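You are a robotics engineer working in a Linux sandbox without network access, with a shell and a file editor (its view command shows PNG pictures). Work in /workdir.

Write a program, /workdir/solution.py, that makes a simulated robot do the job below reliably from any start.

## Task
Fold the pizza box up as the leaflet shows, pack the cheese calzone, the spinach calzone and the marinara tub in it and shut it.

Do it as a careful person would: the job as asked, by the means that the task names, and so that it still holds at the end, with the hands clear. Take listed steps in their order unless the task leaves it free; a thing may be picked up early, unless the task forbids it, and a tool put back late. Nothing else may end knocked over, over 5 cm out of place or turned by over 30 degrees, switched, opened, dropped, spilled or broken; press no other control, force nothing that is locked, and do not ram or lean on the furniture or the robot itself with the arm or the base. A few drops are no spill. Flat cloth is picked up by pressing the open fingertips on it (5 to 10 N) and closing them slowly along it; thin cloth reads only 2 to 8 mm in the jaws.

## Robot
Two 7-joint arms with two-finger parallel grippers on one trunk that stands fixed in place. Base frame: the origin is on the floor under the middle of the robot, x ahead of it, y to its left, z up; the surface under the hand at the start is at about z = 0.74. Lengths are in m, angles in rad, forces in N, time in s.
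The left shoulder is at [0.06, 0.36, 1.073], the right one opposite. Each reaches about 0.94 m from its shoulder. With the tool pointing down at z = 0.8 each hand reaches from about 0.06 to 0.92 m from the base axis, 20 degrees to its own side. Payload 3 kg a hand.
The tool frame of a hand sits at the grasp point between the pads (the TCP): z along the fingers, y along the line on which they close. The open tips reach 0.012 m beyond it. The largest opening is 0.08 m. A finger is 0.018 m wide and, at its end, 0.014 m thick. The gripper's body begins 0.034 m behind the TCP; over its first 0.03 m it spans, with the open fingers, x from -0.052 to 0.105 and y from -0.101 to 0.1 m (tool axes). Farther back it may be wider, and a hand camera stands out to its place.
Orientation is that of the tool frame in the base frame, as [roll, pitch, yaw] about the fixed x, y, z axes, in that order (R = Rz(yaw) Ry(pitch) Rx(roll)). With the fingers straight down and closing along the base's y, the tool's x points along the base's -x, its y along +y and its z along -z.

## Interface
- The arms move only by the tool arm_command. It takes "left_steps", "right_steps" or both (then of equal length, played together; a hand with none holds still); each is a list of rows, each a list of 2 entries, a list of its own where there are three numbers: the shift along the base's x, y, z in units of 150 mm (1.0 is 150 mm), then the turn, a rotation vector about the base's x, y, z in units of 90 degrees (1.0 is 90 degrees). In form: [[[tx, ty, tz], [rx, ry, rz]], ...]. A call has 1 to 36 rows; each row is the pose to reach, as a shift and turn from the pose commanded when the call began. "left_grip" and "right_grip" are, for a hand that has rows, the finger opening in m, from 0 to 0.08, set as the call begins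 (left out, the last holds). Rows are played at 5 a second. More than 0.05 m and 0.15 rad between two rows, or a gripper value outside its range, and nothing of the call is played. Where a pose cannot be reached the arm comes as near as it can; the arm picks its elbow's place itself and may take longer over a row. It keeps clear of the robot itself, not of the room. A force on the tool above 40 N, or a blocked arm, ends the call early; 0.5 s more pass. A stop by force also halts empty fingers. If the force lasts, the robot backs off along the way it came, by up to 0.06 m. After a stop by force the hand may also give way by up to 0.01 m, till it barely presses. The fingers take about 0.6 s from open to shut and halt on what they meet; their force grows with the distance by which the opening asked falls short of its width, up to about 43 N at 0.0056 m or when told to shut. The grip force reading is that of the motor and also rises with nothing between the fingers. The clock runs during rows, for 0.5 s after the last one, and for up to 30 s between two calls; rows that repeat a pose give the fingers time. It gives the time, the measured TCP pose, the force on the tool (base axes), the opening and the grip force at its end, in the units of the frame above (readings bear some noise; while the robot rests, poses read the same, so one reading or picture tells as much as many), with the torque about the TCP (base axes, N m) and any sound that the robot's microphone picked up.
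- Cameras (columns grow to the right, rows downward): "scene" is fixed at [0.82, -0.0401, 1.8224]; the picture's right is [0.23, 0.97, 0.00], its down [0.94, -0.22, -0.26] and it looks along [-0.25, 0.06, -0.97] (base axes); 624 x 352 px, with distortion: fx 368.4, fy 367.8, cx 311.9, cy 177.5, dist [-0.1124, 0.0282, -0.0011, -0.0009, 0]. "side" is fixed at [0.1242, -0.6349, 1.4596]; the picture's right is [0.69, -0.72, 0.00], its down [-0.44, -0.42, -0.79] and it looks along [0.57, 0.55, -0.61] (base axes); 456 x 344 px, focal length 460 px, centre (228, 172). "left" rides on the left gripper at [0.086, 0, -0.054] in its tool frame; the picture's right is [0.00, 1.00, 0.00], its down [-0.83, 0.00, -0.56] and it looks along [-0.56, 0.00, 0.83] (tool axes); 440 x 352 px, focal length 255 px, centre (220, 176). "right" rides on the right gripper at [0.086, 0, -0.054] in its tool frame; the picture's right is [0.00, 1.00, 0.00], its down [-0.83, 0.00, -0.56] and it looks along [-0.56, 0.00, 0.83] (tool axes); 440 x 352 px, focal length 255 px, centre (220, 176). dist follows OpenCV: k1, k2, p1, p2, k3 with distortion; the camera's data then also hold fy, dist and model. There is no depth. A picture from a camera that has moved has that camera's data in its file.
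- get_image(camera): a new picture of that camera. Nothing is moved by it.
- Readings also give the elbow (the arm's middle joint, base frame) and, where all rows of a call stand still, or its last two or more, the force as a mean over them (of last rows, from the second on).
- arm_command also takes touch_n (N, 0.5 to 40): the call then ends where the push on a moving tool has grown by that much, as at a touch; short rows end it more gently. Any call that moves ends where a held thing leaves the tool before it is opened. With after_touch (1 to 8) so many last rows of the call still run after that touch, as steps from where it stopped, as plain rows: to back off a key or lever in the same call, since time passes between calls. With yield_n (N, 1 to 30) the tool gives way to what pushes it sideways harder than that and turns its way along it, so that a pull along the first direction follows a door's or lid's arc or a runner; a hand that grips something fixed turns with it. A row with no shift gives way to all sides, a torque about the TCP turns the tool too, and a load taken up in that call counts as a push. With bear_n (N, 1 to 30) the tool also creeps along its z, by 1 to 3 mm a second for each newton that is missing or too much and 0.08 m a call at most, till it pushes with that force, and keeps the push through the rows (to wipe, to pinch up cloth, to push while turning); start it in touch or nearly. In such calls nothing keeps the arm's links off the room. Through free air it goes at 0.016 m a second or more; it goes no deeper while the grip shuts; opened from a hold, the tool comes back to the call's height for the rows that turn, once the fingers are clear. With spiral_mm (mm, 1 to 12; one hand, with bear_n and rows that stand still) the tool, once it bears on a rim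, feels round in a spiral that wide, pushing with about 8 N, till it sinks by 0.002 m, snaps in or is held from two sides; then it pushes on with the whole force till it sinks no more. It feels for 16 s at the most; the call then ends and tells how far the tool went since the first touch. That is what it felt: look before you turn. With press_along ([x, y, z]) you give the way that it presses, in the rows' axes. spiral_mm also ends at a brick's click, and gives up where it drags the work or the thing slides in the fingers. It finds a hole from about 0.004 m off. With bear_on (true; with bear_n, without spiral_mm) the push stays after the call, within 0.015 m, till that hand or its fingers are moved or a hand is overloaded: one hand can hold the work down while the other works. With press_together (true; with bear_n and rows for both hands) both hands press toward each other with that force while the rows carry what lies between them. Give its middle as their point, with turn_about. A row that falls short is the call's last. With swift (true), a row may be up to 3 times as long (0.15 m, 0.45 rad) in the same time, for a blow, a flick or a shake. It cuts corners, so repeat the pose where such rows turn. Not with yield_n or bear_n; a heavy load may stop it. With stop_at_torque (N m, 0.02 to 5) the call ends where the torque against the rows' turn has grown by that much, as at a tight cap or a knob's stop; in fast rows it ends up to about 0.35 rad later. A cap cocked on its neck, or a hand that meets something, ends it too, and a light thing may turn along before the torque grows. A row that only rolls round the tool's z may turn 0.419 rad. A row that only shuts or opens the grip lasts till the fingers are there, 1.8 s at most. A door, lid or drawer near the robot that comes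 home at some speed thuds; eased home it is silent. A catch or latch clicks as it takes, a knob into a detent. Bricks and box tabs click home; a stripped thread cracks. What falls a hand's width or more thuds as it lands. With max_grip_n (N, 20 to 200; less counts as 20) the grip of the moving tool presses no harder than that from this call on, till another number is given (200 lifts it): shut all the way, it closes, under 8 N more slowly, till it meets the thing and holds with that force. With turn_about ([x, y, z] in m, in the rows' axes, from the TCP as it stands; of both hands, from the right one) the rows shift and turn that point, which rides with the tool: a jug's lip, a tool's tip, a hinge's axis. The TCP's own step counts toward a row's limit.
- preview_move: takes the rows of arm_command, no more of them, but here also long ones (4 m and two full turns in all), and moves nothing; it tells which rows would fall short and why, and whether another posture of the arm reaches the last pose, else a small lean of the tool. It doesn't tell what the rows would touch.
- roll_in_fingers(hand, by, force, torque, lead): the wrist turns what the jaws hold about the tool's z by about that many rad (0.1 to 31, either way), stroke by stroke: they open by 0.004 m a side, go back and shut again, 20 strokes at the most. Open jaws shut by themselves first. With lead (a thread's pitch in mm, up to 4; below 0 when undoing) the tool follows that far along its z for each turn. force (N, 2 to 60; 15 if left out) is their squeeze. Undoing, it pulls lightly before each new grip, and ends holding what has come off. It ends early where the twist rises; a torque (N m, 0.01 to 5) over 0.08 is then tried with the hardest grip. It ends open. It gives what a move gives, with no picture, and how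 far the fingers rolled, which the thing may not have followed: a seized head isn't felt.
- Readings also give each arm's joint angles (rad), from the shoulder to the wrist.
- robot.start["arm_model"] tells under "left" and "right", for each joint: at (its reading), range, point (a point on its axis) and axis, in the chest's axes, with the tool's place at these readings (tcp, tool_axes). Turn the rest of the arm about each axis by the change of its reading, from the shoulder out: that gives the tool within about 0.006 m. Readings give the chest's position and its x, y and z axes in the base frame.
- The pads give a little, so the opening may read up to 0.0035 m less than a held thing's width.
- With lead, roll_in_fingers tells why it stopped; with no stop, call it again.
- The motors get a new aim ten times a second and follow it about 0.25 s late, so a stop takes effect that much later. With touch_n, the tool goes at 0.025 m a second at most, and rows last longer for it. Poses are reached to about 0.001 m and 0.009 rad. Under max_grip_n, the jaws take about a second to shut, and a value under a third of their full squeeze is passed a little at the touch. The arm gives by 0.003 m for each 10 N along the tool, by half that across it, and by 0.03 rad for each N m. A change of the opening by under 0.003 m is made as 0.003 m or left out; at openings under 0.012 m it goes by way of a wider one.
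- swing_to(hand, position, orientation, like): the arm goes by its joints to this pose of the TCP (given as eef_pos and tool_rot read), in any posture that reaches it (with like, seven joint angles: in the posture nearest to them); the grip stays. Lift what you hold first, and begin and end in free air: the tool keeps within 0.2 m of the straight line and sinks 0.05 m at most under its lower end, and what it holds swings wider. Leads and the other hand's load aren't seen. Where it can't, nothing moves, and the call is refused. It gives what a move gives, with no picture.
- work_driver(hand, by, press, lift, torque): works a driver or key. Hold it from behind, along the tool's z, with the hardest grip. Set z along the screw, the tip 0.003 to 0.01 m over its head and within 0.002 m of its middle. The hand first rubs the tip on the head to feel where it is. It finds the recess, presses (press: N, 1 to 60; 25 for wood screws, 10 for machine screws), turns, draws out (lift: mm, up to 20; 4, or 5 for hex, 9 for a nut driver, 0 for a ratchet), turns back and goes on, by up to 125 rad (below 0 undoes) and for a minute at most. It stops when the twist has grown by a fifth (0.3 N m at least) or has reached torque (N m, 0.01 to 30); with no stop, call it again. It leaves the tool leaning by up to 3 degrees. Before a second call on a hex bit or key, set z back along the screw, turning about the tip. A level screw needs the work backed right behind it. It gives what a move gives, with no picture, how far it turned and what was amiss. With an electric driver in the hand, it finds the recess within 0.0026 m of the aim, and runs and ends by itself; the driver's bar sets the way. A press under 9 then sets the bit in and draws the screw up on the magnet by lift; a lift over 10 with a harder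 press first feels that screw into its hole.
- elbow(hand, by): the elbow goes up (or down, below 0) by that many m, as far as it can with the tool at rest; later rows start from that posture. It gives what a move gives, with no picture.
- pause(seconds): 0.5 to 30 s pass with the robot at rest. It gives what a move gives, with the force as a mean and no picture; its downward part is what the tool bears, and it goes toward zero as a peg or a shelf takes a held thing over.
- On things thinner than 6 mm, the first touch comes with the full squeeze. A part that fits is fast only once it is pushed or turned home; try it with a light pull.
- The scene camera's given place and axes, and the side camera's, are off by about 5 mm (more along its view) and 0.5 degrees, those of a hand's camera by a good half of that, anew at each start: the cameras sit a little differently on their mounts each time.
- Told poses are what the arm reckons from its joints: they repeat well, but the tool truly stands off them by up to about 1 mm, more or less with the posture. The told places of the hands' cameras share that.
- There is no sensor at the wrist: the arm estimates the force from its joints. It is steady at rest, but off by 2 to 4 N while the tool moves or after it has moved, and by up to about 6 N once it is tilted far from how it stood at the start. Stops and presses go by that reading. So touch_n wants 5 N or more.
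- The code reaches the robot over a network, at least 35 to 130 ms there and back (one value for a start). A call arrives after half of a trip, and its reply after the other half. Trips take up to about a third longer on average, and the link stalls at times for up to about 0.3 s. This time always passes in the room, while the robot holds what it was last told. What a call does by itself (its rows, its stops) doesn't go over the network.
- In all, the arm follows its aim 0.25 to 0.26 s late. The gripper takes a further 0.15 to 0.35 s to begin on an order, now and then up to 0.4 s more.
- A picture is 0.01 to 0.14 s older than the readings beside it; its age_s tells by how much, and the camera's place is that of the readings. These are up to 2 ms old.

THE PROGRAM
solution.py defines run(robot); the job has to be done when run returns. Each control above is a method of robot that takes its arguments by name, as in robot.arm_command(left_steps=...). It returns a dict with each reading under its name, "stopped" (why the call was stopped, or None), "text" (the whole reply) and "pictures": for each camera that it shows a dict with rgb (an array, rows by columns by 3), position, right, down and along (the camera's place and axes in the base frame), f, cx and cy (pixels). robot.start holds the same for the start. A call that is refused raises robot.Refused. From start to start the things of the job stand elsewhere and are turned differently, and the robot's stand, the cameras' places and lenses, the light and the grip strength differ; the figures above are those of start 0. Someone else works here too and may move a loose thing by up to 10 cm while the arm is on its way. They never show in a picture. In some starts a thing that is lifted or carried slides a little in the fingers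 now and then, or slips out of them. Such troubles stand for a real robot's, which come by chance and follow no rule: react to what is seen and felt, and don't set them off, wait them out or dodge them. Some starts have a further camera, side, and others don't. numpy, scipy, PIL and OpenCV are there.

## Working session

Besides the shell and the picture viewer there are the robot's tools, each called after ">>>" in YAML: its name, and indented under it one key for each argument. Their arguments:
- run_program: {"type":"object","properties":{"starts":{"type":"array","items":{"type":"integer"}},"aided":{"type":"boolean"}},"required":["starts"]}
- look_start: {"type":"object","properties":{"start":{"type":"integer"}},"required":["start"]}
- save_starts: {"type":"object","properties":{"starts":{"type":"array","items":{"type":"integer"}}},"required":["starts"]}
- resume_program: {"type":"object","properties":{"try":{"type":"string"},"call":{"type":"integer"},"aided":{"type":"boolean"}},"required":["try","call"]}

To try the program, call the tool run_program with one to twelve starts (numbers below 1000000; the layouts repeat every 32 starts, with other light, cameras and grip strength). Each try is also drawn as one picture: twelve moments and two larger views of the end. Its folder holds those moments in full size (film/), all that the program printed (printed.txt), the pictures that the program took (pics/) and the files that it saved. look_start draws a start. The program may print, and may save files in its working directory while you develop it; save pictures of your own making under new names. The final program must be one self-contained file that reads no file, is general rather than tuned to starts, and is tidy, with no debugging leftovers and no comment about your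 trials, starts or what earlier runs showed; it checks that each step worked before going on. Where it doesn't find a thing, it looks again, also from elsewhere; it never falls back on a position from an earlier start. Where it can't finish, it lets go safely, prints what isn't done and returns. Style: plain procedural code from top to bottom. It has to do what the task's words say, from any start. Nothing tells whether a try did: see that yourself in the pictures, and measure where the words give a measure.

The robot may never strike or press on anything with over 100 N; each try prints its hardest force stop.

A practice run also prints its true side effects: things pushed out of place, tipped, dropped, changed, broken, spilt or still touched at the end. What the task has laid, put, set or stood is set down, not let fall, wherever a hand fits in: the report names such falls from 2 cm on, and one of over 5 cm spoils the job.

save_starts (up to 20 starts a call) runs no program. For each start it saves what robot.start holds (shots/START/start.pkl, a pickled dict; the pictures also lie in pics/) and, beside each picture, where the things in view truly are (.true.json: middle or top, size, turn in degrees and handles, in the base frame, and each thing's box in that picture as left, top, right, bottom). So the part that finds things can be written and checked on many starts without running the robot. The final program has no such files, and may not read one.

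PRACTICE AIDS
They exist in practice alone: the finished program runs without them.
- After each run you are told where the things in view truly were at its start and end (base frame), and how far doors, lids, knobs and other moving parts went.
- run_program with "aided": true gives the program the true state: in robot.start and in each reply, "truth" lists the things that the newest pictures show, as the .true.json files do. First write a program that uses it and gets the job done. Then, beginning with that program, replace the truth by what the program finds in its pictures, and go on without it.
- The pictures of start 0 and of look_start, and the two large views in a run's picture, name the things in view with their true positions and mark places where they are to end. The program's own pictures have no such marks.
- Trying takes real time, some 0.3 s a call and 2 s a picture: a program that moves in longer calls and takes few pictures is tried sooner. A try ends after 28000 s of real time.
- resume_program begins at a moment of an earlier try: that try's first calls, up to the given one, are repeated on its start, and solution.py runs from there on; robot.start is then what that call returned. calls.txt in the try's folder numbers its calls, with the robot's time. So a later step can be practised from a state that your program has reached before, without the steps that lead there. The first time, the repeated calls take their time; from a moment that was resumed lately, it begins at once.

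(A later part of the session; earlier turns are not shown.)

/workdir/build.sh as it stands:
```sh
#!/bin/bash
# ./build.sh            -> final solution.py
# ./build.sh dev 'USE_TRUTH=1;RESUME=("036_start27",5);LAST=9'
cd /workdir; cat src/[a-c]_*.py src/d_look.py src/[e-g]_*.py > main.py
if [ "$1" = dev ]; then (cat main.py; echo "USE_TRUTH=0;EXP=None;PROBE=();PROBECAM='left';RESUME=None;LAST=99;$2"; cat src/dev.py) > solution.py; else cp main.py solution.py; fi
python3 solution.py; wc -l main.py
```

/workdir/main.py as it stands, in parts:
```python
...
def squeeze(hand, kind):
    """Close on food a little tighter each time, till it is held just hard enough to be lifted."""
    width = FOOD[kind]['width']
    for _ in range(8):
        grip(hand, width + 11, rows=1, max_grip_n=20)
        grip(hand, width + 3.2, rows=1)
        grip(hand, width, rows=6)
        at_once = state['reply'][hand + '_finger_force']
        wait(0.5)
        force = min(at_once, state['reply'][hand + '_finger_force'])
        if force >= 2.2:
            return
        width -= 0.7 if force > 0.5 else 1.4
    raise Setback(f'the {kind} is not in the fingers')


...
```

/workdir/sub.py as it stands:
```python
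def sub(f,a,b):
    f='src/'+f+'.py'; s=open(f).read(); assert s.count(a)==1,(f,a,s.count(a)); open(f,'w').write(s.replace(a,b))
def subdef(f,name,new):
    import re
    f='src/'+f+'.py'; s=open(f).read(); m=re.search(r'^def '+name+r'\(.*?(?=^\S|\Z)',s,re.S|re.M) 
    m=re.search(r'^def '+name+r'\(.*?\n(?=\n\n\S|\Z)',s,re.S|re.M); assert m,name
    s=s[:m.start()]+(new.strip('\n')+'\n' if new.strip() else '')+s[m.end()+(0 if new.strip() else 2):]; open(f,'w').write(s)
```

```bash
cd /workdir && grep -v "SW\|view" runs/069_start14/log.txt | cut -c1-210 | sed 's/<[a-z_]*:[0-9]*//' | head -70
```

```text
==== STEP 14 call 558 t=1270.0 cpu=1: tuck the wings into the box 
[561] swing:1472  L(-111.1 -284.3 65.4) F(-1.5 -0.5 2.4) op0.0/18.7 R(111.6 -284.4 65.9) F(-0.2 -1.3 -1.1) op0.0/19.0
[562] play2:5  L(-107.1 -284.5 67.7) F(-1.5 -0.5 1.7) op0.0/18.9 R(107.4 -283.8 67.5) F(-0.8 -1.5 -1.9) op0.0/18.5
   -> {'right lid wing': 54.7, 'left lid wing': 55.4, 'lid': -1.2, 'lid flap': 60.7, 'right back ear': 83.5, 'left back ear': 83.5, 'back wall': 29.0, 'right side': 89.2, 'left side': 89.2, 'right front ear': 8
[564] play2:5  L(-103.2 -283.3 68.2) F(-1.9 -1.0 2.1) op0.0/19.2 R(103.3 -283.8 68.6) F(-0.3 -1.3 -1.1) op0.0/19.1
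   -> {} (-1.6 -1.2 0.2)
[566] play2:5  L(-98.7 -283.4 69.8) F(-2.0 -0.0 1.8) op0.0/18.8 R(99.4 -283.6 70.0) F(-1.1 -1.0 -2.1) op0.0/19.3
   -> {} (-1.6 -1.2 0.2)
[568] play2:5  L(-94.5 -284.2 71.2) F(-1.9 -1.3 1.3) op0.0/18.9 R(94.1 -283.2 71.8) F(-1.6 -0.7 -2.5) op0.0/18.8
   -> {} (-1.6 -1.2 0.2)
[570] play2:5  L(-90.1 -283.2 72.7) F(-2.1 -1.2 0.2) op0.0/18.8 R(90.0 -283.4 72.5) F(0.7 -0.2 -2.6) op0.0/18.9
   -> {} (-1.6 -1.2 0.2)
[572] play2:5  L(-85.7 -282.5 73.5) F(-2.0 -1.7 -0.2) op0.0/18.9 R(85.7 -283.1 74.4) F(-0.3 -0.1 -1.2) op0.0/19.1
   -> {} (-1.6 -1.2 0.2)
[574] play2:5  L(-81.5 -282.6 73.8) F(-1.3 -1.0 1.1) op0.0/18.7 R(81.2 -282.0 75.0) F(0.3 -0.6 -1.7) op0.0/18.6
   -> {'right lid wing': 55.8} (-1.6 -1.2 0.2)
[576] play2:5  L(-77.0 -282.1 75.2) F(-2.0 -1.1 0.6) op0.0/18.3 R(77.0 -281.9 75.1) F(0.8 -0.1 -0.5) op0.0/18.2
   -> {'right lid wing': 61.9, 'left lid wing': 58.0} (-1.6 -1.2 0.2)
[578] play2:5  L(-72.6 -281.9 75.9) F(-2.1 -1.0 1.1) op0.0/19.0 R(72.5 -281.9 76.2) F(0.7 -0.9 -1.3) op0.0/19.2
   -> {'right lid wing': 66.0, 'left lid wing': 66.3} (-1.6 -1.2 0.2)
[580] play2:5  L(-68.9 -281.8 76.4) F(-5.0 -1.0 1.5) op0.0/18.6 R(68.7 -281.9 77.0) F(3.0 -0.6 -1.9) op0.0/17.9
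   -> {'right lid wing': 70.9, 'left lid wing': 71.5, 'back wall': 30.1} (-0.6 -1.2 0.2)
[582] play2:5  L(-67.6 -281.5 75.5) F(-2.7 -0.9 0.8) op0.0/18.5 R(68.4 -281.8 75.8) F(1.7 0.2 -0.7) op0.0/18.6
   -> {'right lid wing': 75.0, 'left lid wing': 76.4} (-0.6 -1.2 0.2)
[584] play2:5  L(-68.8 -281.8 74.7) F(-3.4 -0.4 1.0) op0.0/18.6 R(68.3 -281.6 75.0) F(2.8 -0.7 -1.4) op0.0/18.9
   -> {'right lid wing': 79.0, 'left lid wing': 79.1} (-1.6 -1.2 0.2)
[586] play2:5  L(-68.4 -281.4 74.2) F(-3.2 -1.2 1.4) op0.0/18.8 R(68.3 -281.3 74.3) F(2.6 -0.7 0.7) op0.0/19.1
   -> {'right lid wing': 83.3, 'left lid wing': 83.7} (-0.6 -1.2 0.2)
[588] play2:5  L(-69.1 -281.7 72.4) F(-4.4 -2.0 0.5) op0.0/19.1 R(68.4 -281.1 72.9) F(3.3 -0.8 2.1) op0.0/18.7
   -> {'right lid wing': 86.8, 'left lid wing': 86.7} (-1.6 -0.2 0.2)
[590] play2:5  L(-67.3 -281.6 71.8) F(-4.1 -1.3 0.2) op0.0/19.1 R(68.2 -281.1 71.7) F(3.3 -2.2 1.8) op0.0/18.7
   -> {'right lid wing': 91.1, 'left lid wing': 93.9} (-1.6 -0.2 0.2)
[592] swing:1472  L(-67.7 -114.6 193.5) F(-2.7 -1.7 2.6) op0.0/18.0 R(67.6 -114.5 194.0) F(1.8 -2.0 -2.0) op0.0/18.4
[593] swing:1472  L(-67.7 3.9 146.2) F(-0.8 -0.1 2.6) op0.0/19.3 R(68.0 4.1 146.4) F(0.0 -2.0 -0.6) op0.0/18.8
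[596] swing:1472  L(-155.8 -10.2 159.2) F(-0.7 -0.7 0.4) op0.0/18.3 R(156.6 -9.2 160.1) F(2.5 -0.8 -2.0) op0.0/18.6
[597] travel:267  R(156.3 -9.6 180.3) F(3.2 -1.6 -2.0) op0.0/18.6
FIT [1, 2] share 0.70 at (605.7 -4.8 -90.2) err (1.5 -1.8 -0.2) {'back wall': (90, 90.0), 'lid': (76, 59.7)} TRUE {'right lid wing': 87.3, 'left lid wing': 87.3, 'right back ear': 89.6, 'left back ear': 89.6}
FIT [1, 2] share 0.88 at (606.2 -2.8 -90.1) err (2.0 0.2 -0.1) {'back wall': (90, 90.0), 'lid': (60, 59.7)} TRUE {'right lid wing': 87.3, 'left lid wing': 87.3, 'right back ear': 89.6, 'left back ear': 89.6}
FIT [1, 2] share 0.26 at (620.0 -28.9 -104.6) err (15.8 -25.9 -14.6) {'back wall': (90, 90.0), 'lid': (75, 59.7)} TRUE {'right lid wing': 87.3, 'left lid wing': 87.3, 'right back ear': 89.6, 'left back ear': 89
FIT [1, 2] share 0.32 at (605.8 -4.7 -90.1) err (1.6 -1.7 -0.1) {'back wall': (0, 90.0), 'lid': (5, 59.7)} TRUE {'right lid wing': 87.3, 'left lid wing': 87.3, 'right back ear': 89.6, 'left back ear': 89.6}
==== STEP 15 call 607 t=1362.0 cpu=10: tuck the flap in and shut the lid 
[610] tuck_flap:1502  R(-4.1 -125.2 56.3) F(1.9 2.9 1.5) op80.0/0.0
[611] tuck_flap:1503  R(-3.9 -108.0 57.0) F(0.9 0.4 1.3) op80.0/0.1
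[613] tuck_flap:1506  L(-44.4 59.2 164.8) F(0.3 0.4 -0.9) op55.0/0.1
[614] tuck_flap:1507  L(-44.5 81.5 119.3) F(-1.0 0.3 0.2) op55.0/0.1
[615] tuck_flap:1508  L(-45.1 52.2 109.7) F(-1.3 3.6 1.4) op55.6/1.4
[616] tuck_flap:1509  L(-44.8 58.6 84.1) F(-0.4 3.2 2.8) op55.6/0.9
[617] tuck_flap:1510  L(-44.5 70.8 89.6) F(-0.0 0.3 -0.3) op55.0/0.1
[618] tuck_flap:1511  L(-44.8 21.0 128.3) F(-0.4 1.4 0.8) op55.0/0.1
[619] tuck_flap:1512  L(-45.0 31.8 80.7) F(0.4 -1.0 2.5) op54.8/0.1
[620] tuck_flap:1513  L(-45.2 33.4 74.2) F(-0.3 -0.0 1.3) op55.0/0.1 stopped in row 1 (left hand): the force on the tool changed by as much as was asked; the commanded pose now lies on the row's l
[623] tuck_flap:1515  L(-194.3 37.4 198.2) F(-0.5 0.8 -0.7) op55.0/0.0
[625] tuck_flap:1517  R(-4.3 -125.0 56.5) F(1.6 1.9 1.3) op80.0/0.0
[626] tuck_flap:1518  R(-3.6 -150.2 169.8) F(-1.7 2.1 0.1) op80.0/0.0
[627] travel:267  R(-3.9 -150.3 179.5) F(-1.4 2.6 -1.1) op80.0/0.1
FIT [3, 4] share 0.96 at (611.1 -4.7 -90.2) err (2.9 -1.7 -0.2) {'back wall': (87, 89.4), 'lid': (95, 92.6)} TRUE {'lid flap': 87.5}
FIT [3, 4] share 0.58 at (610.8 -4.8 -90.1) err (2.6 -1.8 -0.1) {'back wall': (37, 89.4), 'lid': (19, 92.6)} TRUE {'lid flap': 87.5}
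FIT [3, 4] share 0.57 at (611.0 -4.8 -90.1) err (2.8 -1.8 -0.1) {'back wall': (57, 89.4), 'lid': (35, 92.6)} TRUE {'lid flap': 87.5}
FIT [3, 4] share 0.56 at (610.8 -4.8 -90.1) err (2.6 -1.8 -0.1) {'back wall': (2, 89.4), 'lid': (4, 92.6)} TRUE {'lid flap': 87.5}
[636] withdraw:1528  L(-121.6 -38.4 396.3) F(0.9 1.3 -0.5) op80.0/0.0
[637] withdraw:1528  R(596.0 -188.1 310.3) F(0.4 1.4 2.0) op80.0/0.0
PRINT The box is folded, packed and shut.
```

```bash
cd /workdir; python3 t9.py 2>/dev/null | grep " sp " | awk '{f=0; for(i=13;i<=NF;i++){split($i,a,"/"); if(a[2]+0>7) f=1} if(f) print}'; python3 t9.py | grep -c " sp "; grep -h XX runs/066_start38/log.txt | cut -c1-400; grep -h XX runs/065_start38/log.txt | cut -c1-600 | head -8;  grep -h XX runs/063_start38/log.txt | cut -c1-700 | head
```

```text
057_start21  sp along  -0.6 across  -1.4 flip  1 tw   -2 z 17.5 42.4/19.4 | 42.4/19.5
057_start4   sp along   0.2 across   0.3 flip -1 tw   34 z 23.4 44.9/0.4 40.9/23.0 43.7/4.0 | 43.7/3.9
059_start10  sp along  -2.0 across   1.1 flip  1 tw    1 z 17.7 45.0/2.7 43.8/13.5 | 41.1/26.0
059_start19  sp along  -0.7 across  -1.2 flip  1 tw   -1 z 16.6 41.3/18.2 43.5/2.3 39.8/20.2 | 39.8/19.6
059_start31  sp along   1.7 across  -0.1 flip -1 tw   -1 z 16.6 42.2/19.0 | 42.2/19.9
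060_start16  sp along  -2.2 across  -0.5 flip  1 tw   -0 z 16.9 43.9/7.5 | 43.9/7.1
060_start16  sp along  -3.2 across  -0.7 flip  1 tw   -3 z 16.1 42.4/19.3 | 42.4/19.3
060_start44  sp along   0.7 across  -0.4 flip -1 tw    1 z 17.9 41.4/20.8 43.7/3.1 | 43.7/2.6
060_start44  sp along  -1.1 across   0.2 flip  1 tw   -1 z 16.7 44.6/0.4 44.2/2.0 40.3/21.9 | 40.0/22.1
060_start56  sp along   2.1 across   0.7 flip -1 tw   -1 z 16.9 45.2/1.8 42.6/19.6 | 41.5/16.9
067_start2   sp along   1.3 across  -2.2 flip -1 tw   -2 z 15.9 42.7/16.6 | 42.7/16.3
067_start56  sp along   1.3 across   0.7 flip -1 tw    0 z 17.0 42.0/17.1 | 42.0/16.6
068_start11  sp along  -3.1 across  -0.9 flip  1 tw    1 z 16.4 44.0/7.4 | 44.0/7.1
068_start17  sp along  -0.1 across  -0.2 flip -1 tw   14 z 16.4 47.2/8.7 | 47.2/8.7
068_start25  sp along   0.7 across   1.0 flip -1 tw    1 z 16.5 40.1/20.4 45.9/0.1 53.0/0.1 | 39.4/4.0
068_start28  sp along  -1.3 across  -1.0 flip  1 tw   -0 z 16.8 41.5/18.3 45.9/0.0 | 43.7/2.7
55
XX (20, 5, 1) 39 2 3 5 5 0 3 E31 3 5 0 6 6 S 4 4 0 6 3 7 3 4 4 4 3 4 4 4 4 4 6 E34 E34 6 S 4 6 4 3 S
XX (20, 3.2, 6) 38 3 4 3 4 6 2 4 4 4 3 4 7 4 6 S 3 S 6 4 3 4 4 4 E34 5 3 3 4 4 5 5 4 4 3 4 4 2 4
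XX (20, 12, 6) 41 3 4 4 S 5 7 0 S E32 3 E32 3 S 4 E33 3 4 S 3 7 4 4 4 5 4 5 4 E34 7 4 4 4 4 6 E34 E34 3 3 4 6 0
XX (200, 3.2, 6) 35 0 4 4 E11 E30 S 4 3 2 4 S 3 3 6 S E33 7 5 5 4 4 4 4 4 4 4 4 4 E34 E34 E33 E34 E33 3 4
XX (200, 12, 6) 44 1 6 4 4 E26 6 4 4 2 E32 4 4 4 3 4 4 S 4 4 S 7 7 7 4 4 4 4 4 4 S E34 2 4 5 4 4 4 E34 E35 S S E34 E33 3
XX (20, 5, 6) 43 0 0 3 4 S 3 4 3 4 3 0 4 4 E33 E32 3 3 4 3 0 3 4 4 5 4 4 4 4 4 5 4 E33 3 2 3 S E33 E34 4 3 3 E33 4
XX 239 34.399999999999984
XX 5 46.0:0,0.4,0.7 45.6:2,1.8,1.4 45.5:1,0.8,0.8 45.4:5,5.7,5.8 op44.5 lift 44.5/5
XX 6 45.7:1,0.3,1.0 45.6:0,0.4,0.4 45.2:2,1.5,2.1 45.1:6,5.9,5.4 op44.2 lift 44.2/6
XX 4 46.0:0,0.6,0.2 45.6:2,1.2,1.5 45.5:1,0.4,0.5 45.1:2,2.2,2.9 op45.3 lift 45.3/2
XX 5 45.7:2,1.2,1.2 45.6:1,0.7,0.4 45.2:2,1.9,1.8 45.1:5,5.5,5.6 op44.2 lift 44.2/6
XX 11 44.0:1,1.0,0.4 43.9:1,0.6,0.5 43.5:2,1.2,1.9 43.4:5,6.0,5.6 op42.4 lift 42.4/6
XX 4 44.2:0,0.1,0.1 43.8:2,1.5,1.4 43.7:0,0.8,1.1 43.6:5,5.9,5.1 op42.6 lift 42.6/6
XX 14 41.7:0,0.3,0.2 41.3:0,0.0,0.0 40.9:1,1.6,1.1 40.8:6,6.0,6.4 op39.8 lift 39.8/6
XX 5 41.4:2,1.4,1.5 41.3:1,0.9,0.6 41.2:0,1.1,1.0 41.1:6,5.9,5.3 op40.2 lift 40.0/6
XX free 44.2/6>44.2/6 45.0/3>45.0/3 44.8/4>44.8/4 44.0/15>44.6/6 43.8/6>43.8/7 45.0/5>45.0/5 39.4/24S>43.8/0 44.8/0>44.8/0 44.8/0>44.8/0 43.8/0>43.8/0 45.0/0>45.0/0 45.0/0>45.0/0 43.8/0>43.8/0 45.0/0>45.0/0 45.0/0>45.0/0 43.8/0>43.8/0 45.0/0>45.0/0 45.0/0>45.0/0 43.8/1>43.8/1 43.8/0>43.8/0 43.8/0>43.8/0 43.8/0>43.8/0 43.8/0>43.8/0 44.0/0>44.0/0 44.0/0>44.0/0 44.0/1>44.0/0 44.0/0>44.0/0 44.0/0>44.0/0 44.0/0>44.0/0 44.0/0>44.0/0 44.0/0>44.0/0 44.0/0>44.0/0 44.0/0>44.0/0 44.0/0>44.0/0 44.0/0>44.0/0 44.2/0>44.2/0 44.2/0>44.2/0 44.2/0>44.2/0 44.2/0>44.2/0 44.2/0>44.2/0 44.2/0>44.2/0 44.2/0>44.2/0 44.2/0>44.2/0 44.2/0>44.2/0 44.2/0>44.2/0
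XX lim 44.2/0>44.2/0 44.0/0>44.0/0 44.0/0>44.0/0 43.8/0>43.8/0 43.8/0>43.8/0 44.0/0>44.0/0 44.0/0>44.0/0 44.2/0>44.2/0 44.2/0>44.2/0 43.5/1>43.5/1 43.8/0>43.8/0 44.6/0>44.6/0 43.5/0>43.5/0 44.5/0>44.5/0 46.6/0>43.5/0 43.7/0>43.7/0 46.7/0>43.7/0 43.8/0>43.8/1 43.8/0>43.8/0 43.8/1>43.8/0 44.2/0>44.2/0 44.2/0>44.2/0 44.5/0>44.5/0 44.3/1>44.3/0 43.4/0>43.4/0 44.3/0>44.3/0 44.3/0>44.3/0 43.5/0>43.5/1 44.5/0>44.5/0 44.5/0>44.5/0
```

```bash
cd /workdir && cat > p.py <<'EOF'
from sub import *
sub('e_food','''        if force >= 2.2:
            return
        width -= 0.7 if force > 0.5 else 1.4
''','''        if force >= 1.8:
            return
        width -= (3.4 - force) / 2
''')
EOF
PYTHONPATH=. python3 p.py; ./build.sh dev ''
```

```text
1645 main.py
```

>>> run_program:
  starts: [20,13,26,30,27]
  aided: true

```text
start 20: the program ran to its end; ended at 1477 s after 597 calls; force stops 0; side effects: none; picture: runs/070_start20/film.png
truly, at the start (base frame, m): pizza box middle [0.689, -0.115, 0.741], turned -167.0 degrees; cheese calzone middle [0.626, 0.18, 0.753], turned 95.0 degrees; pizza box inside top [0.689, -0.116, 0.743], turned -167.0 degrees; spinach calzone middle [0.759, 0.282, 0.753], turned 82.0 degrees; marinara tub middle [0.796, 0.114, 0.754], turned -83.0 degrees; pizza box right side middle [0.574, -0.142, 0.741], turned to 0.0 degrees (shut 90.0, open 0.0); pizza box right back ear middle [0.602, -0.261, 0.741], turned to 0.0 degrees (shut 90.0, open 0.0); pizza box inner wall middle [0.647, 0.063, 0.741], turned to -0.0 degrees (shut 90.0, open 0.0); pizza box wall top middle [0.653, 0.034, 0.741], turned to -0.0 degrees (shut 90.0, open 0.0); pizza box right front ear middle [0.546, -0.023, 0.741], turned to -0.0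 degrees (shut 90.0, open 0.0); pizza box back wall middle [0.717, -0.235, 0.741], turned to -0.0 degrees (shut 90.0, open 0.0); pizza box front wall middle [0.66, 0.005, 0.741], turned to -0.0 degrees (shut 90.0, open 0.0); pizza box right lid wing middle [0.641, -0.378, 0.741], turned to 0.0 degrees (shut 90.0, open 0.0); pizza box left front ear middle [0.775, 0.032, 0.741], turned to -0.0 degrees (shut 90.0, open 0.0); pizza box lid middle [0.745, -0.35, 0.741], turned to 0.0 degrees (shut 90.0, open 0.0); pizza box left side middle [0.804, -0.087, 0.741], turned to 0.0 degrees (shut 90.0, open 0.0)
truly, at the end (base frame, m): pizza box middle [0.665, -0.002, 0.741], turned 91.0 degrees; cheese calzone middle [0.641, 0.033, 0.756], turned -180.0 degrees; pizza box inside top [0.663, -0.003, 0.743], turned 91.0 degrees; spinach calzone middle [0.643, -0.04, 0.756], turned 1.0 degrees; marinara tub middle [0.718, 0.0, 0.757], turned -81.0 degrees
truly, parts that move: pizza box right side turns from 90 (shut) to 0 (open) degrees: 0 at the start, 0 to 103 on the way, 89.5 at the end; pizza box right back ear turns from 90 (shut) to 0 (open) degrees: 0 at the start, 0 to 123.9 on the way, 89.6 at the end; pizza box inner wall turns from 90 (shut) to 0 (open) degrees: -0 at the start, -0 to 112.1 on the way, 89.1 at the end; pizza box wall top turns from 90 (shut) to 0 (open) degrees: -0 at the start, -0 to 97.8 on the way, 90.2 at the end; pizza box right front ear turns from 90 (shut) to 0 (open) degrees: -0 at the start, -0.5 to 107.8 on the way, 89.6 at the end; pizza box back wall turns from 90 (shut) to 0 (open) degrees: -0 at the start, -0.8 to 90.4 on the way, 90 at the end; pizza box front wall turns from 90 (shut) to 0 (open) degrees: -0 at the start, -0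 to 100.7 on the way, 89.5 at the end; pizza box right lid wing turns from 90 (shut) to 0 (open) degrees: 0 at the start, -0.1 to 114.6 on the way, 88 at the end
The box is folded, packed and shut.

start 13: the program ran to its end; ended at 1519 s after 639 calls; force stops 3, the hardest at 40 N; side effects: none; picture: runs/070_start13/film.png
truly, at the start (base frame, m): pizza box middle [0.63, -0.259, 0.741], turned -161.0 degrees; cheese calzone middle [0.583, 0.03, 0.753], turned -124.0 degrees; pizza box inside top [0.631, -0.26, 0.743], turned -161.0 degrees; spinach calzone middle [0.766, 0.072, 0.753], turned 90.0 degrees; marinara tub middle [0.687, 0.061, 0.754], turned 120.0 degrees; pizza box right side middle [0.519, -0.298, 0.741], turned to 0.0 degrees (shut 90.0, open 0.0); pizza box right front ear middle [0.478, -0.182, 0.741], turned to -0.0 degrees (shut 90.0, open 0.0); pizza box right back ear middle [0.559, -0.413, 0.741], turned to 0.0 degrees (shut 90.0, open 0.0); pizza box front wall middle [0.589, -0.142, 0.741], turned to -0.0 degrees (shut 90.0, open 0.0); pizza box wall top middle [0.58, -0.114, 0.741], turned to -0.0 degrees (shut 90.0, open 0.0); pizza box back wall middle [0.671, -0.375, 0.741], turned to -0.0 degrees (shut 90.0, open 0.0); pizza box inner wall middle [0.57, -0.086, 0.741], turned to -0.0 degrees (shut 90.0, open 0.0); pizza box left side middle [0.742, -0.219, 0.741], turned to 0.0 degrees (shut 90.0, open 0.0); pizza box left front ear middle [0.701, -0.104, 0.741], turned to -0.0 degrees (shut 90.0, open 0.0); pizza box right lid wing middle [0.609, -0.525, 0.741], turned to 0.0 degrees (shut 90.0, open 0.0); pizza box left back ear middle [0.782, -0.335, 0.741], turned to 0.0 degrees (shut 90.0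, open 0.0)
truly, at the end (base frame, m): pizza box middle [0.609, -0.003, 0.741], turned 91.0 degrees; cheese calzone middle [0.584, 0.032, 0.756], turned 179.0 degrees; pizza box inside top [0.607, -0.003, 0.743], turned 91.0 degrees; spinach calzone middle [0.587, -0.039, 0.756], turned 0.0 degrees; marinara tub middle [0.661, -0.002, 0.757], turned 121.0 degrees
truly, parts that move: pizza box right side turns from 90 (shut) to 0 (open) degrees: 0 at the start, 0 to 103.9 on the way, 89.5 at the end; pizza box right front ear turns from 90 (shut) to 0 (open) degrees: -0 at the start, -0 to 108.3 on the way, 89.6 at the end; pizza box right back ear turns from 90 (shut) to 0 (open) degrees: 0 at the start, 0 to 126.7 on the way, 89.6 at the end; pizza box front wall turns from 90 (shut) to 0 (open) degrees: -0 at the start, -0 to 100.8 on the way, 89.5 at the end; pizza box wall top turns from 90 (shut) to 0 (open) degrees: -0 at the start, -0 to 98.3 on the way, 90.1 at the end; pizza box back wall turns from 90 (shut) to 0 (open) degrees: -0 at the start, -0.7 to 90.4 on the way, 89.5 at the end; pizza box inner wall turns from 90 (shut) to 0 (open) degrees: -0 at the start, -0 to 107.9 on the way, 89.1 at the end; pizza box left side turns from 90 (shut) to 0 (open) degrees: 0 at the start, 0 to 102.6 on the way, 89.5 at the end
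The box is folded, packed and shut.

start 26: the program ran to its end; ended at 1441 s after 585 calls; force stops 0; side effects: none; picture: runs/070_start26/film.png
truly, at the start (base frame, m): pizza box middle [0.671, -0.215, 0.741], turned 178.0 degrees; cheese calzone middle [0.799, 0.2, 0.753], turned 70.0 degrees; pizza box inside top [0.67, -0.216, 0.743], turned 178.0 degrees; spinach calzone middle [0.653, 0.162, 0.753], turned -31.0 degrees; marinara tub middle [0.818, 0.072, 0.754], turned 109.0 degrees; pizza box inner wall middle [0.678, -0.032, 0.741], turned to -0.0 degrees (shut 90.0, open 0.0); pizza box right back ear middle [0.548, -0.332, 0.741], turned to 0.0 degrees (shut 90.0, open 0.0); pizza box back wall middle [0.665, -0.338, 0.741], turned to -0.0 degrees (shut 90.0, open 0.0); pizza box wall top middle [0.677, -0.062, 0.741], turned to -0.0 degrees (shut 90.0, open 0.0); pizza box right lid wing middle [0.553, -0.455, 0.741], turned to 0.0 degrees (shut 90.0, open 0.0); pizza box right side middle [0.552, -0.21, 0.741], turned to 0.0 degrees (shut 90.0, open 0.0); pizza box lid middle [0.661, -0.456, 0.741], turned to 0.0 degrees (shut 90.0, open 0.0); pizza box right front ear middle [0.558, -0.087, 0.741], turned to -0.0 degrees (shut 90.0, open 0.0); pizza box front wall middle [0.676, -0.092, 0.741], turned to -0.0 degrees (shut 90.0, open 0.0); pizza box left back ear middle [0.783, -0.342, 0.741], turned to 0.0 degrees (shut 90.0, open 0.0); pizza box left lid wing middle [0.768, -0.464, 0.741], turned to 0.0 degrees (shut 90.0, open 0.0)
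truly, at the end (base frame, m): pizza box middle [0.613, 0.0, 0.741], turned 88.0 degrees; cheese calzone middle [0.591, 0.038, 0.756], turned 178.0 degrees; pizza box inside top [0.611, 0.0, 0.743], turned 88.0 degrees; spinach calzone middle [0.588, -0.035, 0.756], turned -2.0 degrees; marinara tub middle [0.666, -0.001, 0.757], turned 107.0 degrees
truly, parts that move: pizza box inner wall turns from 90 (shut) to 0 (open) degrees: -0 at the start, -0 to 110.7 on the way, 88.7 at the end; pizza box right back ear turns from 90 (shut) to 0 (open) degrees: 0 at the start, 0 to 125.6 on the way, 89.6 at the end; pizza box back wall turns from 90 (shut) to 0 (open) degrees: -0 at the start, -1.2 to 90.4 on the way, 89.7 at the end; pizza box wall top turns from 90 (shut) to 0 (open) degrees: -0 at the start, -0 to 98.2 on the way, 90.5 at the end; pizza box right lid wing turns from 90 (shut) to 0 (open) degrees: 0 at the start, 0 to 114.9 on the way, 88 at the end; pizza box right side turns from 90 (shut) to 0 (open) degrees: 0 at the start, 0 to 103.3 on the way, 89.5 at the end; pizza box lid turns from 90 (shut) to 0 (open) degrees: 0 at the start, -1.7 to 92.3 on the way, 92.3 at the end; pizza box right front ear turns from 90 (shut) to 0 (open) degrees: -0 at the start, -0 to 108.3 on the way, 89.6 at the end
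The box is folded, packed and shut.

start 30: the program ran to its end; ended at 1567 s after 651 calls; force stops 0; side effects: calzone broken; picture: runs/070_start30/film.png
truly, at the start (base frame, m): pizza box middle [0.614, -0.2, 0.741], turned -158.0 degrees; cheese calzone middle [0.648, 0.076, 0.753], turned -40.0 degrees; pizza box inside top [0.615, -0.202, 0.743], turned -158.0 degrees; spinach calzone middle [0.664, 0.189, 0.753], turned 10.0 degrees; marinara tub middle [0.525, 0.118, 0.754], turned 44.0 degrees; pizza box right side middle [0.504, -0.244, 0.741], turned to 0.0 degrees (shut 90.0, open 0.0); pizza box right back ear middle [0.55, -0.358, 0.741], turned to 0.0 degrees (shut 90.0, open 0.0); pizza box right front ear middle [0.459, -0.13, 0.741], turned to -0.0 degrees (shut 90.0, open 0.0); pizza box inner wall middle [0.547, -0.031, 0.741], turned to 0.0 degrees (shut 90.0, open 0.0); pizza box back wall middle [0.66, -0.315, 0.741], turned to -0.0 degrees (shut 90.0, open 0.0); pizza box front wall middle [0.569, -0.086, 0.741], turned to -0.0 degrees (shut 90.0, open 0.0); pizza box wall top middle [0.558, -0.058, 0.741], turned to -0.0 degrees (shut 90.0, open 0.0); pizza box right lid wing middle [0.604, -0.468, 0.741], turned to 0.0 degrees (shut 90.0, open 0.0); pizza box left front ear middle [0.679, -0.043, 0.741], turned to -0.0 degrees (shut 90.0, open 0.0); pizza box lid middle [0.703, -0.425, 0.741], turned to 0.0 degrees (shut 90.0, open 0.0); pizza box left side middle [0.724, -0.157, 0.741], turned to 0.0 degrees (shut 90.0, open 0.0)
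truly, at the end (base frame, m): pizza box middle [0.604, 0.0, 0.741], turned 90.0 degrees; cheese calzone middle [0.576, 0.036, 0.756], turned -180.0 degrees; marinara tub middle [0.657, 0.0, 0.757], turned 43.0 degrees
truly, parts that move: pizza box right side turns from 90 (shut) to 0 (open) degrees: 0 at the start, 0 to 103.5 on the way, 89.5 at the end; pizza box right back ear turns from 90 (shut) to 0 (open) degrees: 0 at the start, -0.3 to 122.9 on the way, 89.6 at the end; pizza box right front ear turns from 90 (shut) to 0 (open) degrees: -0 at the start, -0.1 to 107.5 on the way, 89.6 at the end; pizza box inner wall turns from 90 (shut) to 0 (open) degrees: 0 at the start, 0 to 107.9 on the way, 88.9 at the end; pizza box back wall turns from 90 (shut) to 0 (open) degrees: -0 at the start, -1 to 90.4 on the way, 89.6 at the end; pizza box front wall turns from 90 (shut) to 0 (open) degrees: -0 at the start, -0 to 100.1 on the way, 89.5 at the end; pizza box wall top turns from 90 (shut) to 0 (open) degrees: -0 at the start, -0 to 98.2 on the way, 90.3 at the end; pizza box right lid wing turns from 90 (shut) to 0 (open) degrees: 0 at the start, -0.2 to 114.6 on the way, 88 at the end
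The box is folded, packed and shut.

start 27: the program ran to its end; ended at 1496 s after 625 calls; force stops 0; side effects: none; picture: runs/070_start27/film.png
truly, at the start (base frame, m): pizza box middle [0.569, -0.17, 0.741], turned -179.0 degrees; cheese calzone middle [0.502, 0.194, 0.753], turned 73.0 degrees; pizza box inside top [0.569, -0.172, 0.743], turned -179.0 degrees; spinach calzone middle [0.688, 0.154, 0.753], turned 103.0 degrees; marinara tub middle [0.771, 0.033, 0.754], turned 139.0 degrees; pizza box right side middle [0.451, -0.172, 0.741], turned to -0.0 degrees (shut 90.0, open 0.0); pizza box right back ear middle [0.452, -0.294, 0.741], turned to 0.0 degrees (shut 90.0, open 0.0); pizza box back wall middle [0.571, -0.293, 0.741], turned to -0.0 degrees (shut 90.0, open 0.0); pizza box right front ear middle [0.45, -0.049, 0.741], turned to -0.0 degrees (shut 90.0, open 0.0); pizza box front wall middle [0.568, -0.047, 0.741], turned to -0.0 degrees (shut 90.0, open 0.0); pizza box left side middle [0.687, -0.169, 0.741], turned to 0.0 degrees (shut 90.0, open 0.0); pizza box left back ear middle [0.689, -0.291, 0.741], turned to 0.0 degrees (shut 90.0, open 0.0); pizza box lid middle [0.572, -0.411, 0.741], turned to 0.0 degrees (shut 90.0, open 0.0); pizza box right lid wing middle [0.464, -0.416, 0.741], turned to 0.0 degrees (shut 90.0, open 0.0); pizza box wall top middle [0.567, -0.017, 0.741], turned to -0.0 degrees (shut 90.0, open 0.0); pizza box inner wall middle [0.567, 0.012, 0.741], turned to -0.0 degrees (shut 90.0, open 0.0)
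truly, at the end (base frame, m): pizza box middle [0.611, -0.007, 0.741], turned 89.0 degrees; cheese calzone middle [0.584, 0.024, 0.756], turned 178.0 degrees; pizza box inside top [0.609, -0.007, 0.743], turned 89.0 degrees; spinach calzone middle [0.587, -0.048, 0.756], turned -1.0 degrees; marinara tub middle [0.662, -0.013, 0.757], turned 138.0 degrees
truly, parts that move: pizza box right side turns from 90 (shut) to 0 (open) degrees: -0 at the start, -0 to 103.9 on the way, 89.5 at the end; pizza box right back ear turns from 90 (shut) to 0 (open) degrees: 0 at the start, -0.6 to 120.4 on the way, 89.7 at the end; pizza box back wall turns from 90 (shut) to 0 (open) degrees: -0 at the start, -0.5 to 90.4 on the way, 90.1 at the end; pizza box right front ear turns from 90 (shut) to 0 (open) degrees: -0 at the start, -0 to 118 on the way, 89.6 at the end; pizza box front wall turns from 90 (shut) to 0 (open) degrees: -0 at the start, -0 to 105.2 on the way, 89.5 at the end; pizza box left side turns from 90 (shut) to 0 (open) degrees: 0 at the start, 0 to 102.8 on the way, 89.5 at the end; pizza box left back ear turns from 90 (shut) to 0 (open) degrees: 0 at the start, -0.3 to 124 on the way, 89.7 at the end; pizza box lid turns from 90 (shut) to 0 (open) degrees: 0 at the start, -1.1 to 92 on the way, 92 at the end
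Setback: the calzone has slipped out
The box is folded, packed and shut.
```

```bash
cd /workdir && ls && wc -l src/*.py
```

```text
__pycache__
build.sh
dry.py
dry1.py
dry2.py
dry3.py
dryall.py
exp.py
exp1.py
good_059.py
good_060.py
good_067.py
kin.py
last.sh
lay.py
lg.sh
lib0.py
m.png
main.py
mont.py
old
p.py
pics
plan.py
runs
sh.sh
shots
solution.py
src
start0
sub.py
sum.sh
t1.py
t2.py
t3.py
t4.py
t5.py
t6.py
t7.py
t8.py
t9.py
te.py
tf.py
tl.py
tv.py
vis.py
  286 src/a_base.py
  239 src/b_vision.py
  141 src/c_table.py
  107 src/d_look.py
   87 src/dev.py
  247 src/e_food.py
  498 src/f_fold.py
  127 src/g_run.py
 1732 total
```

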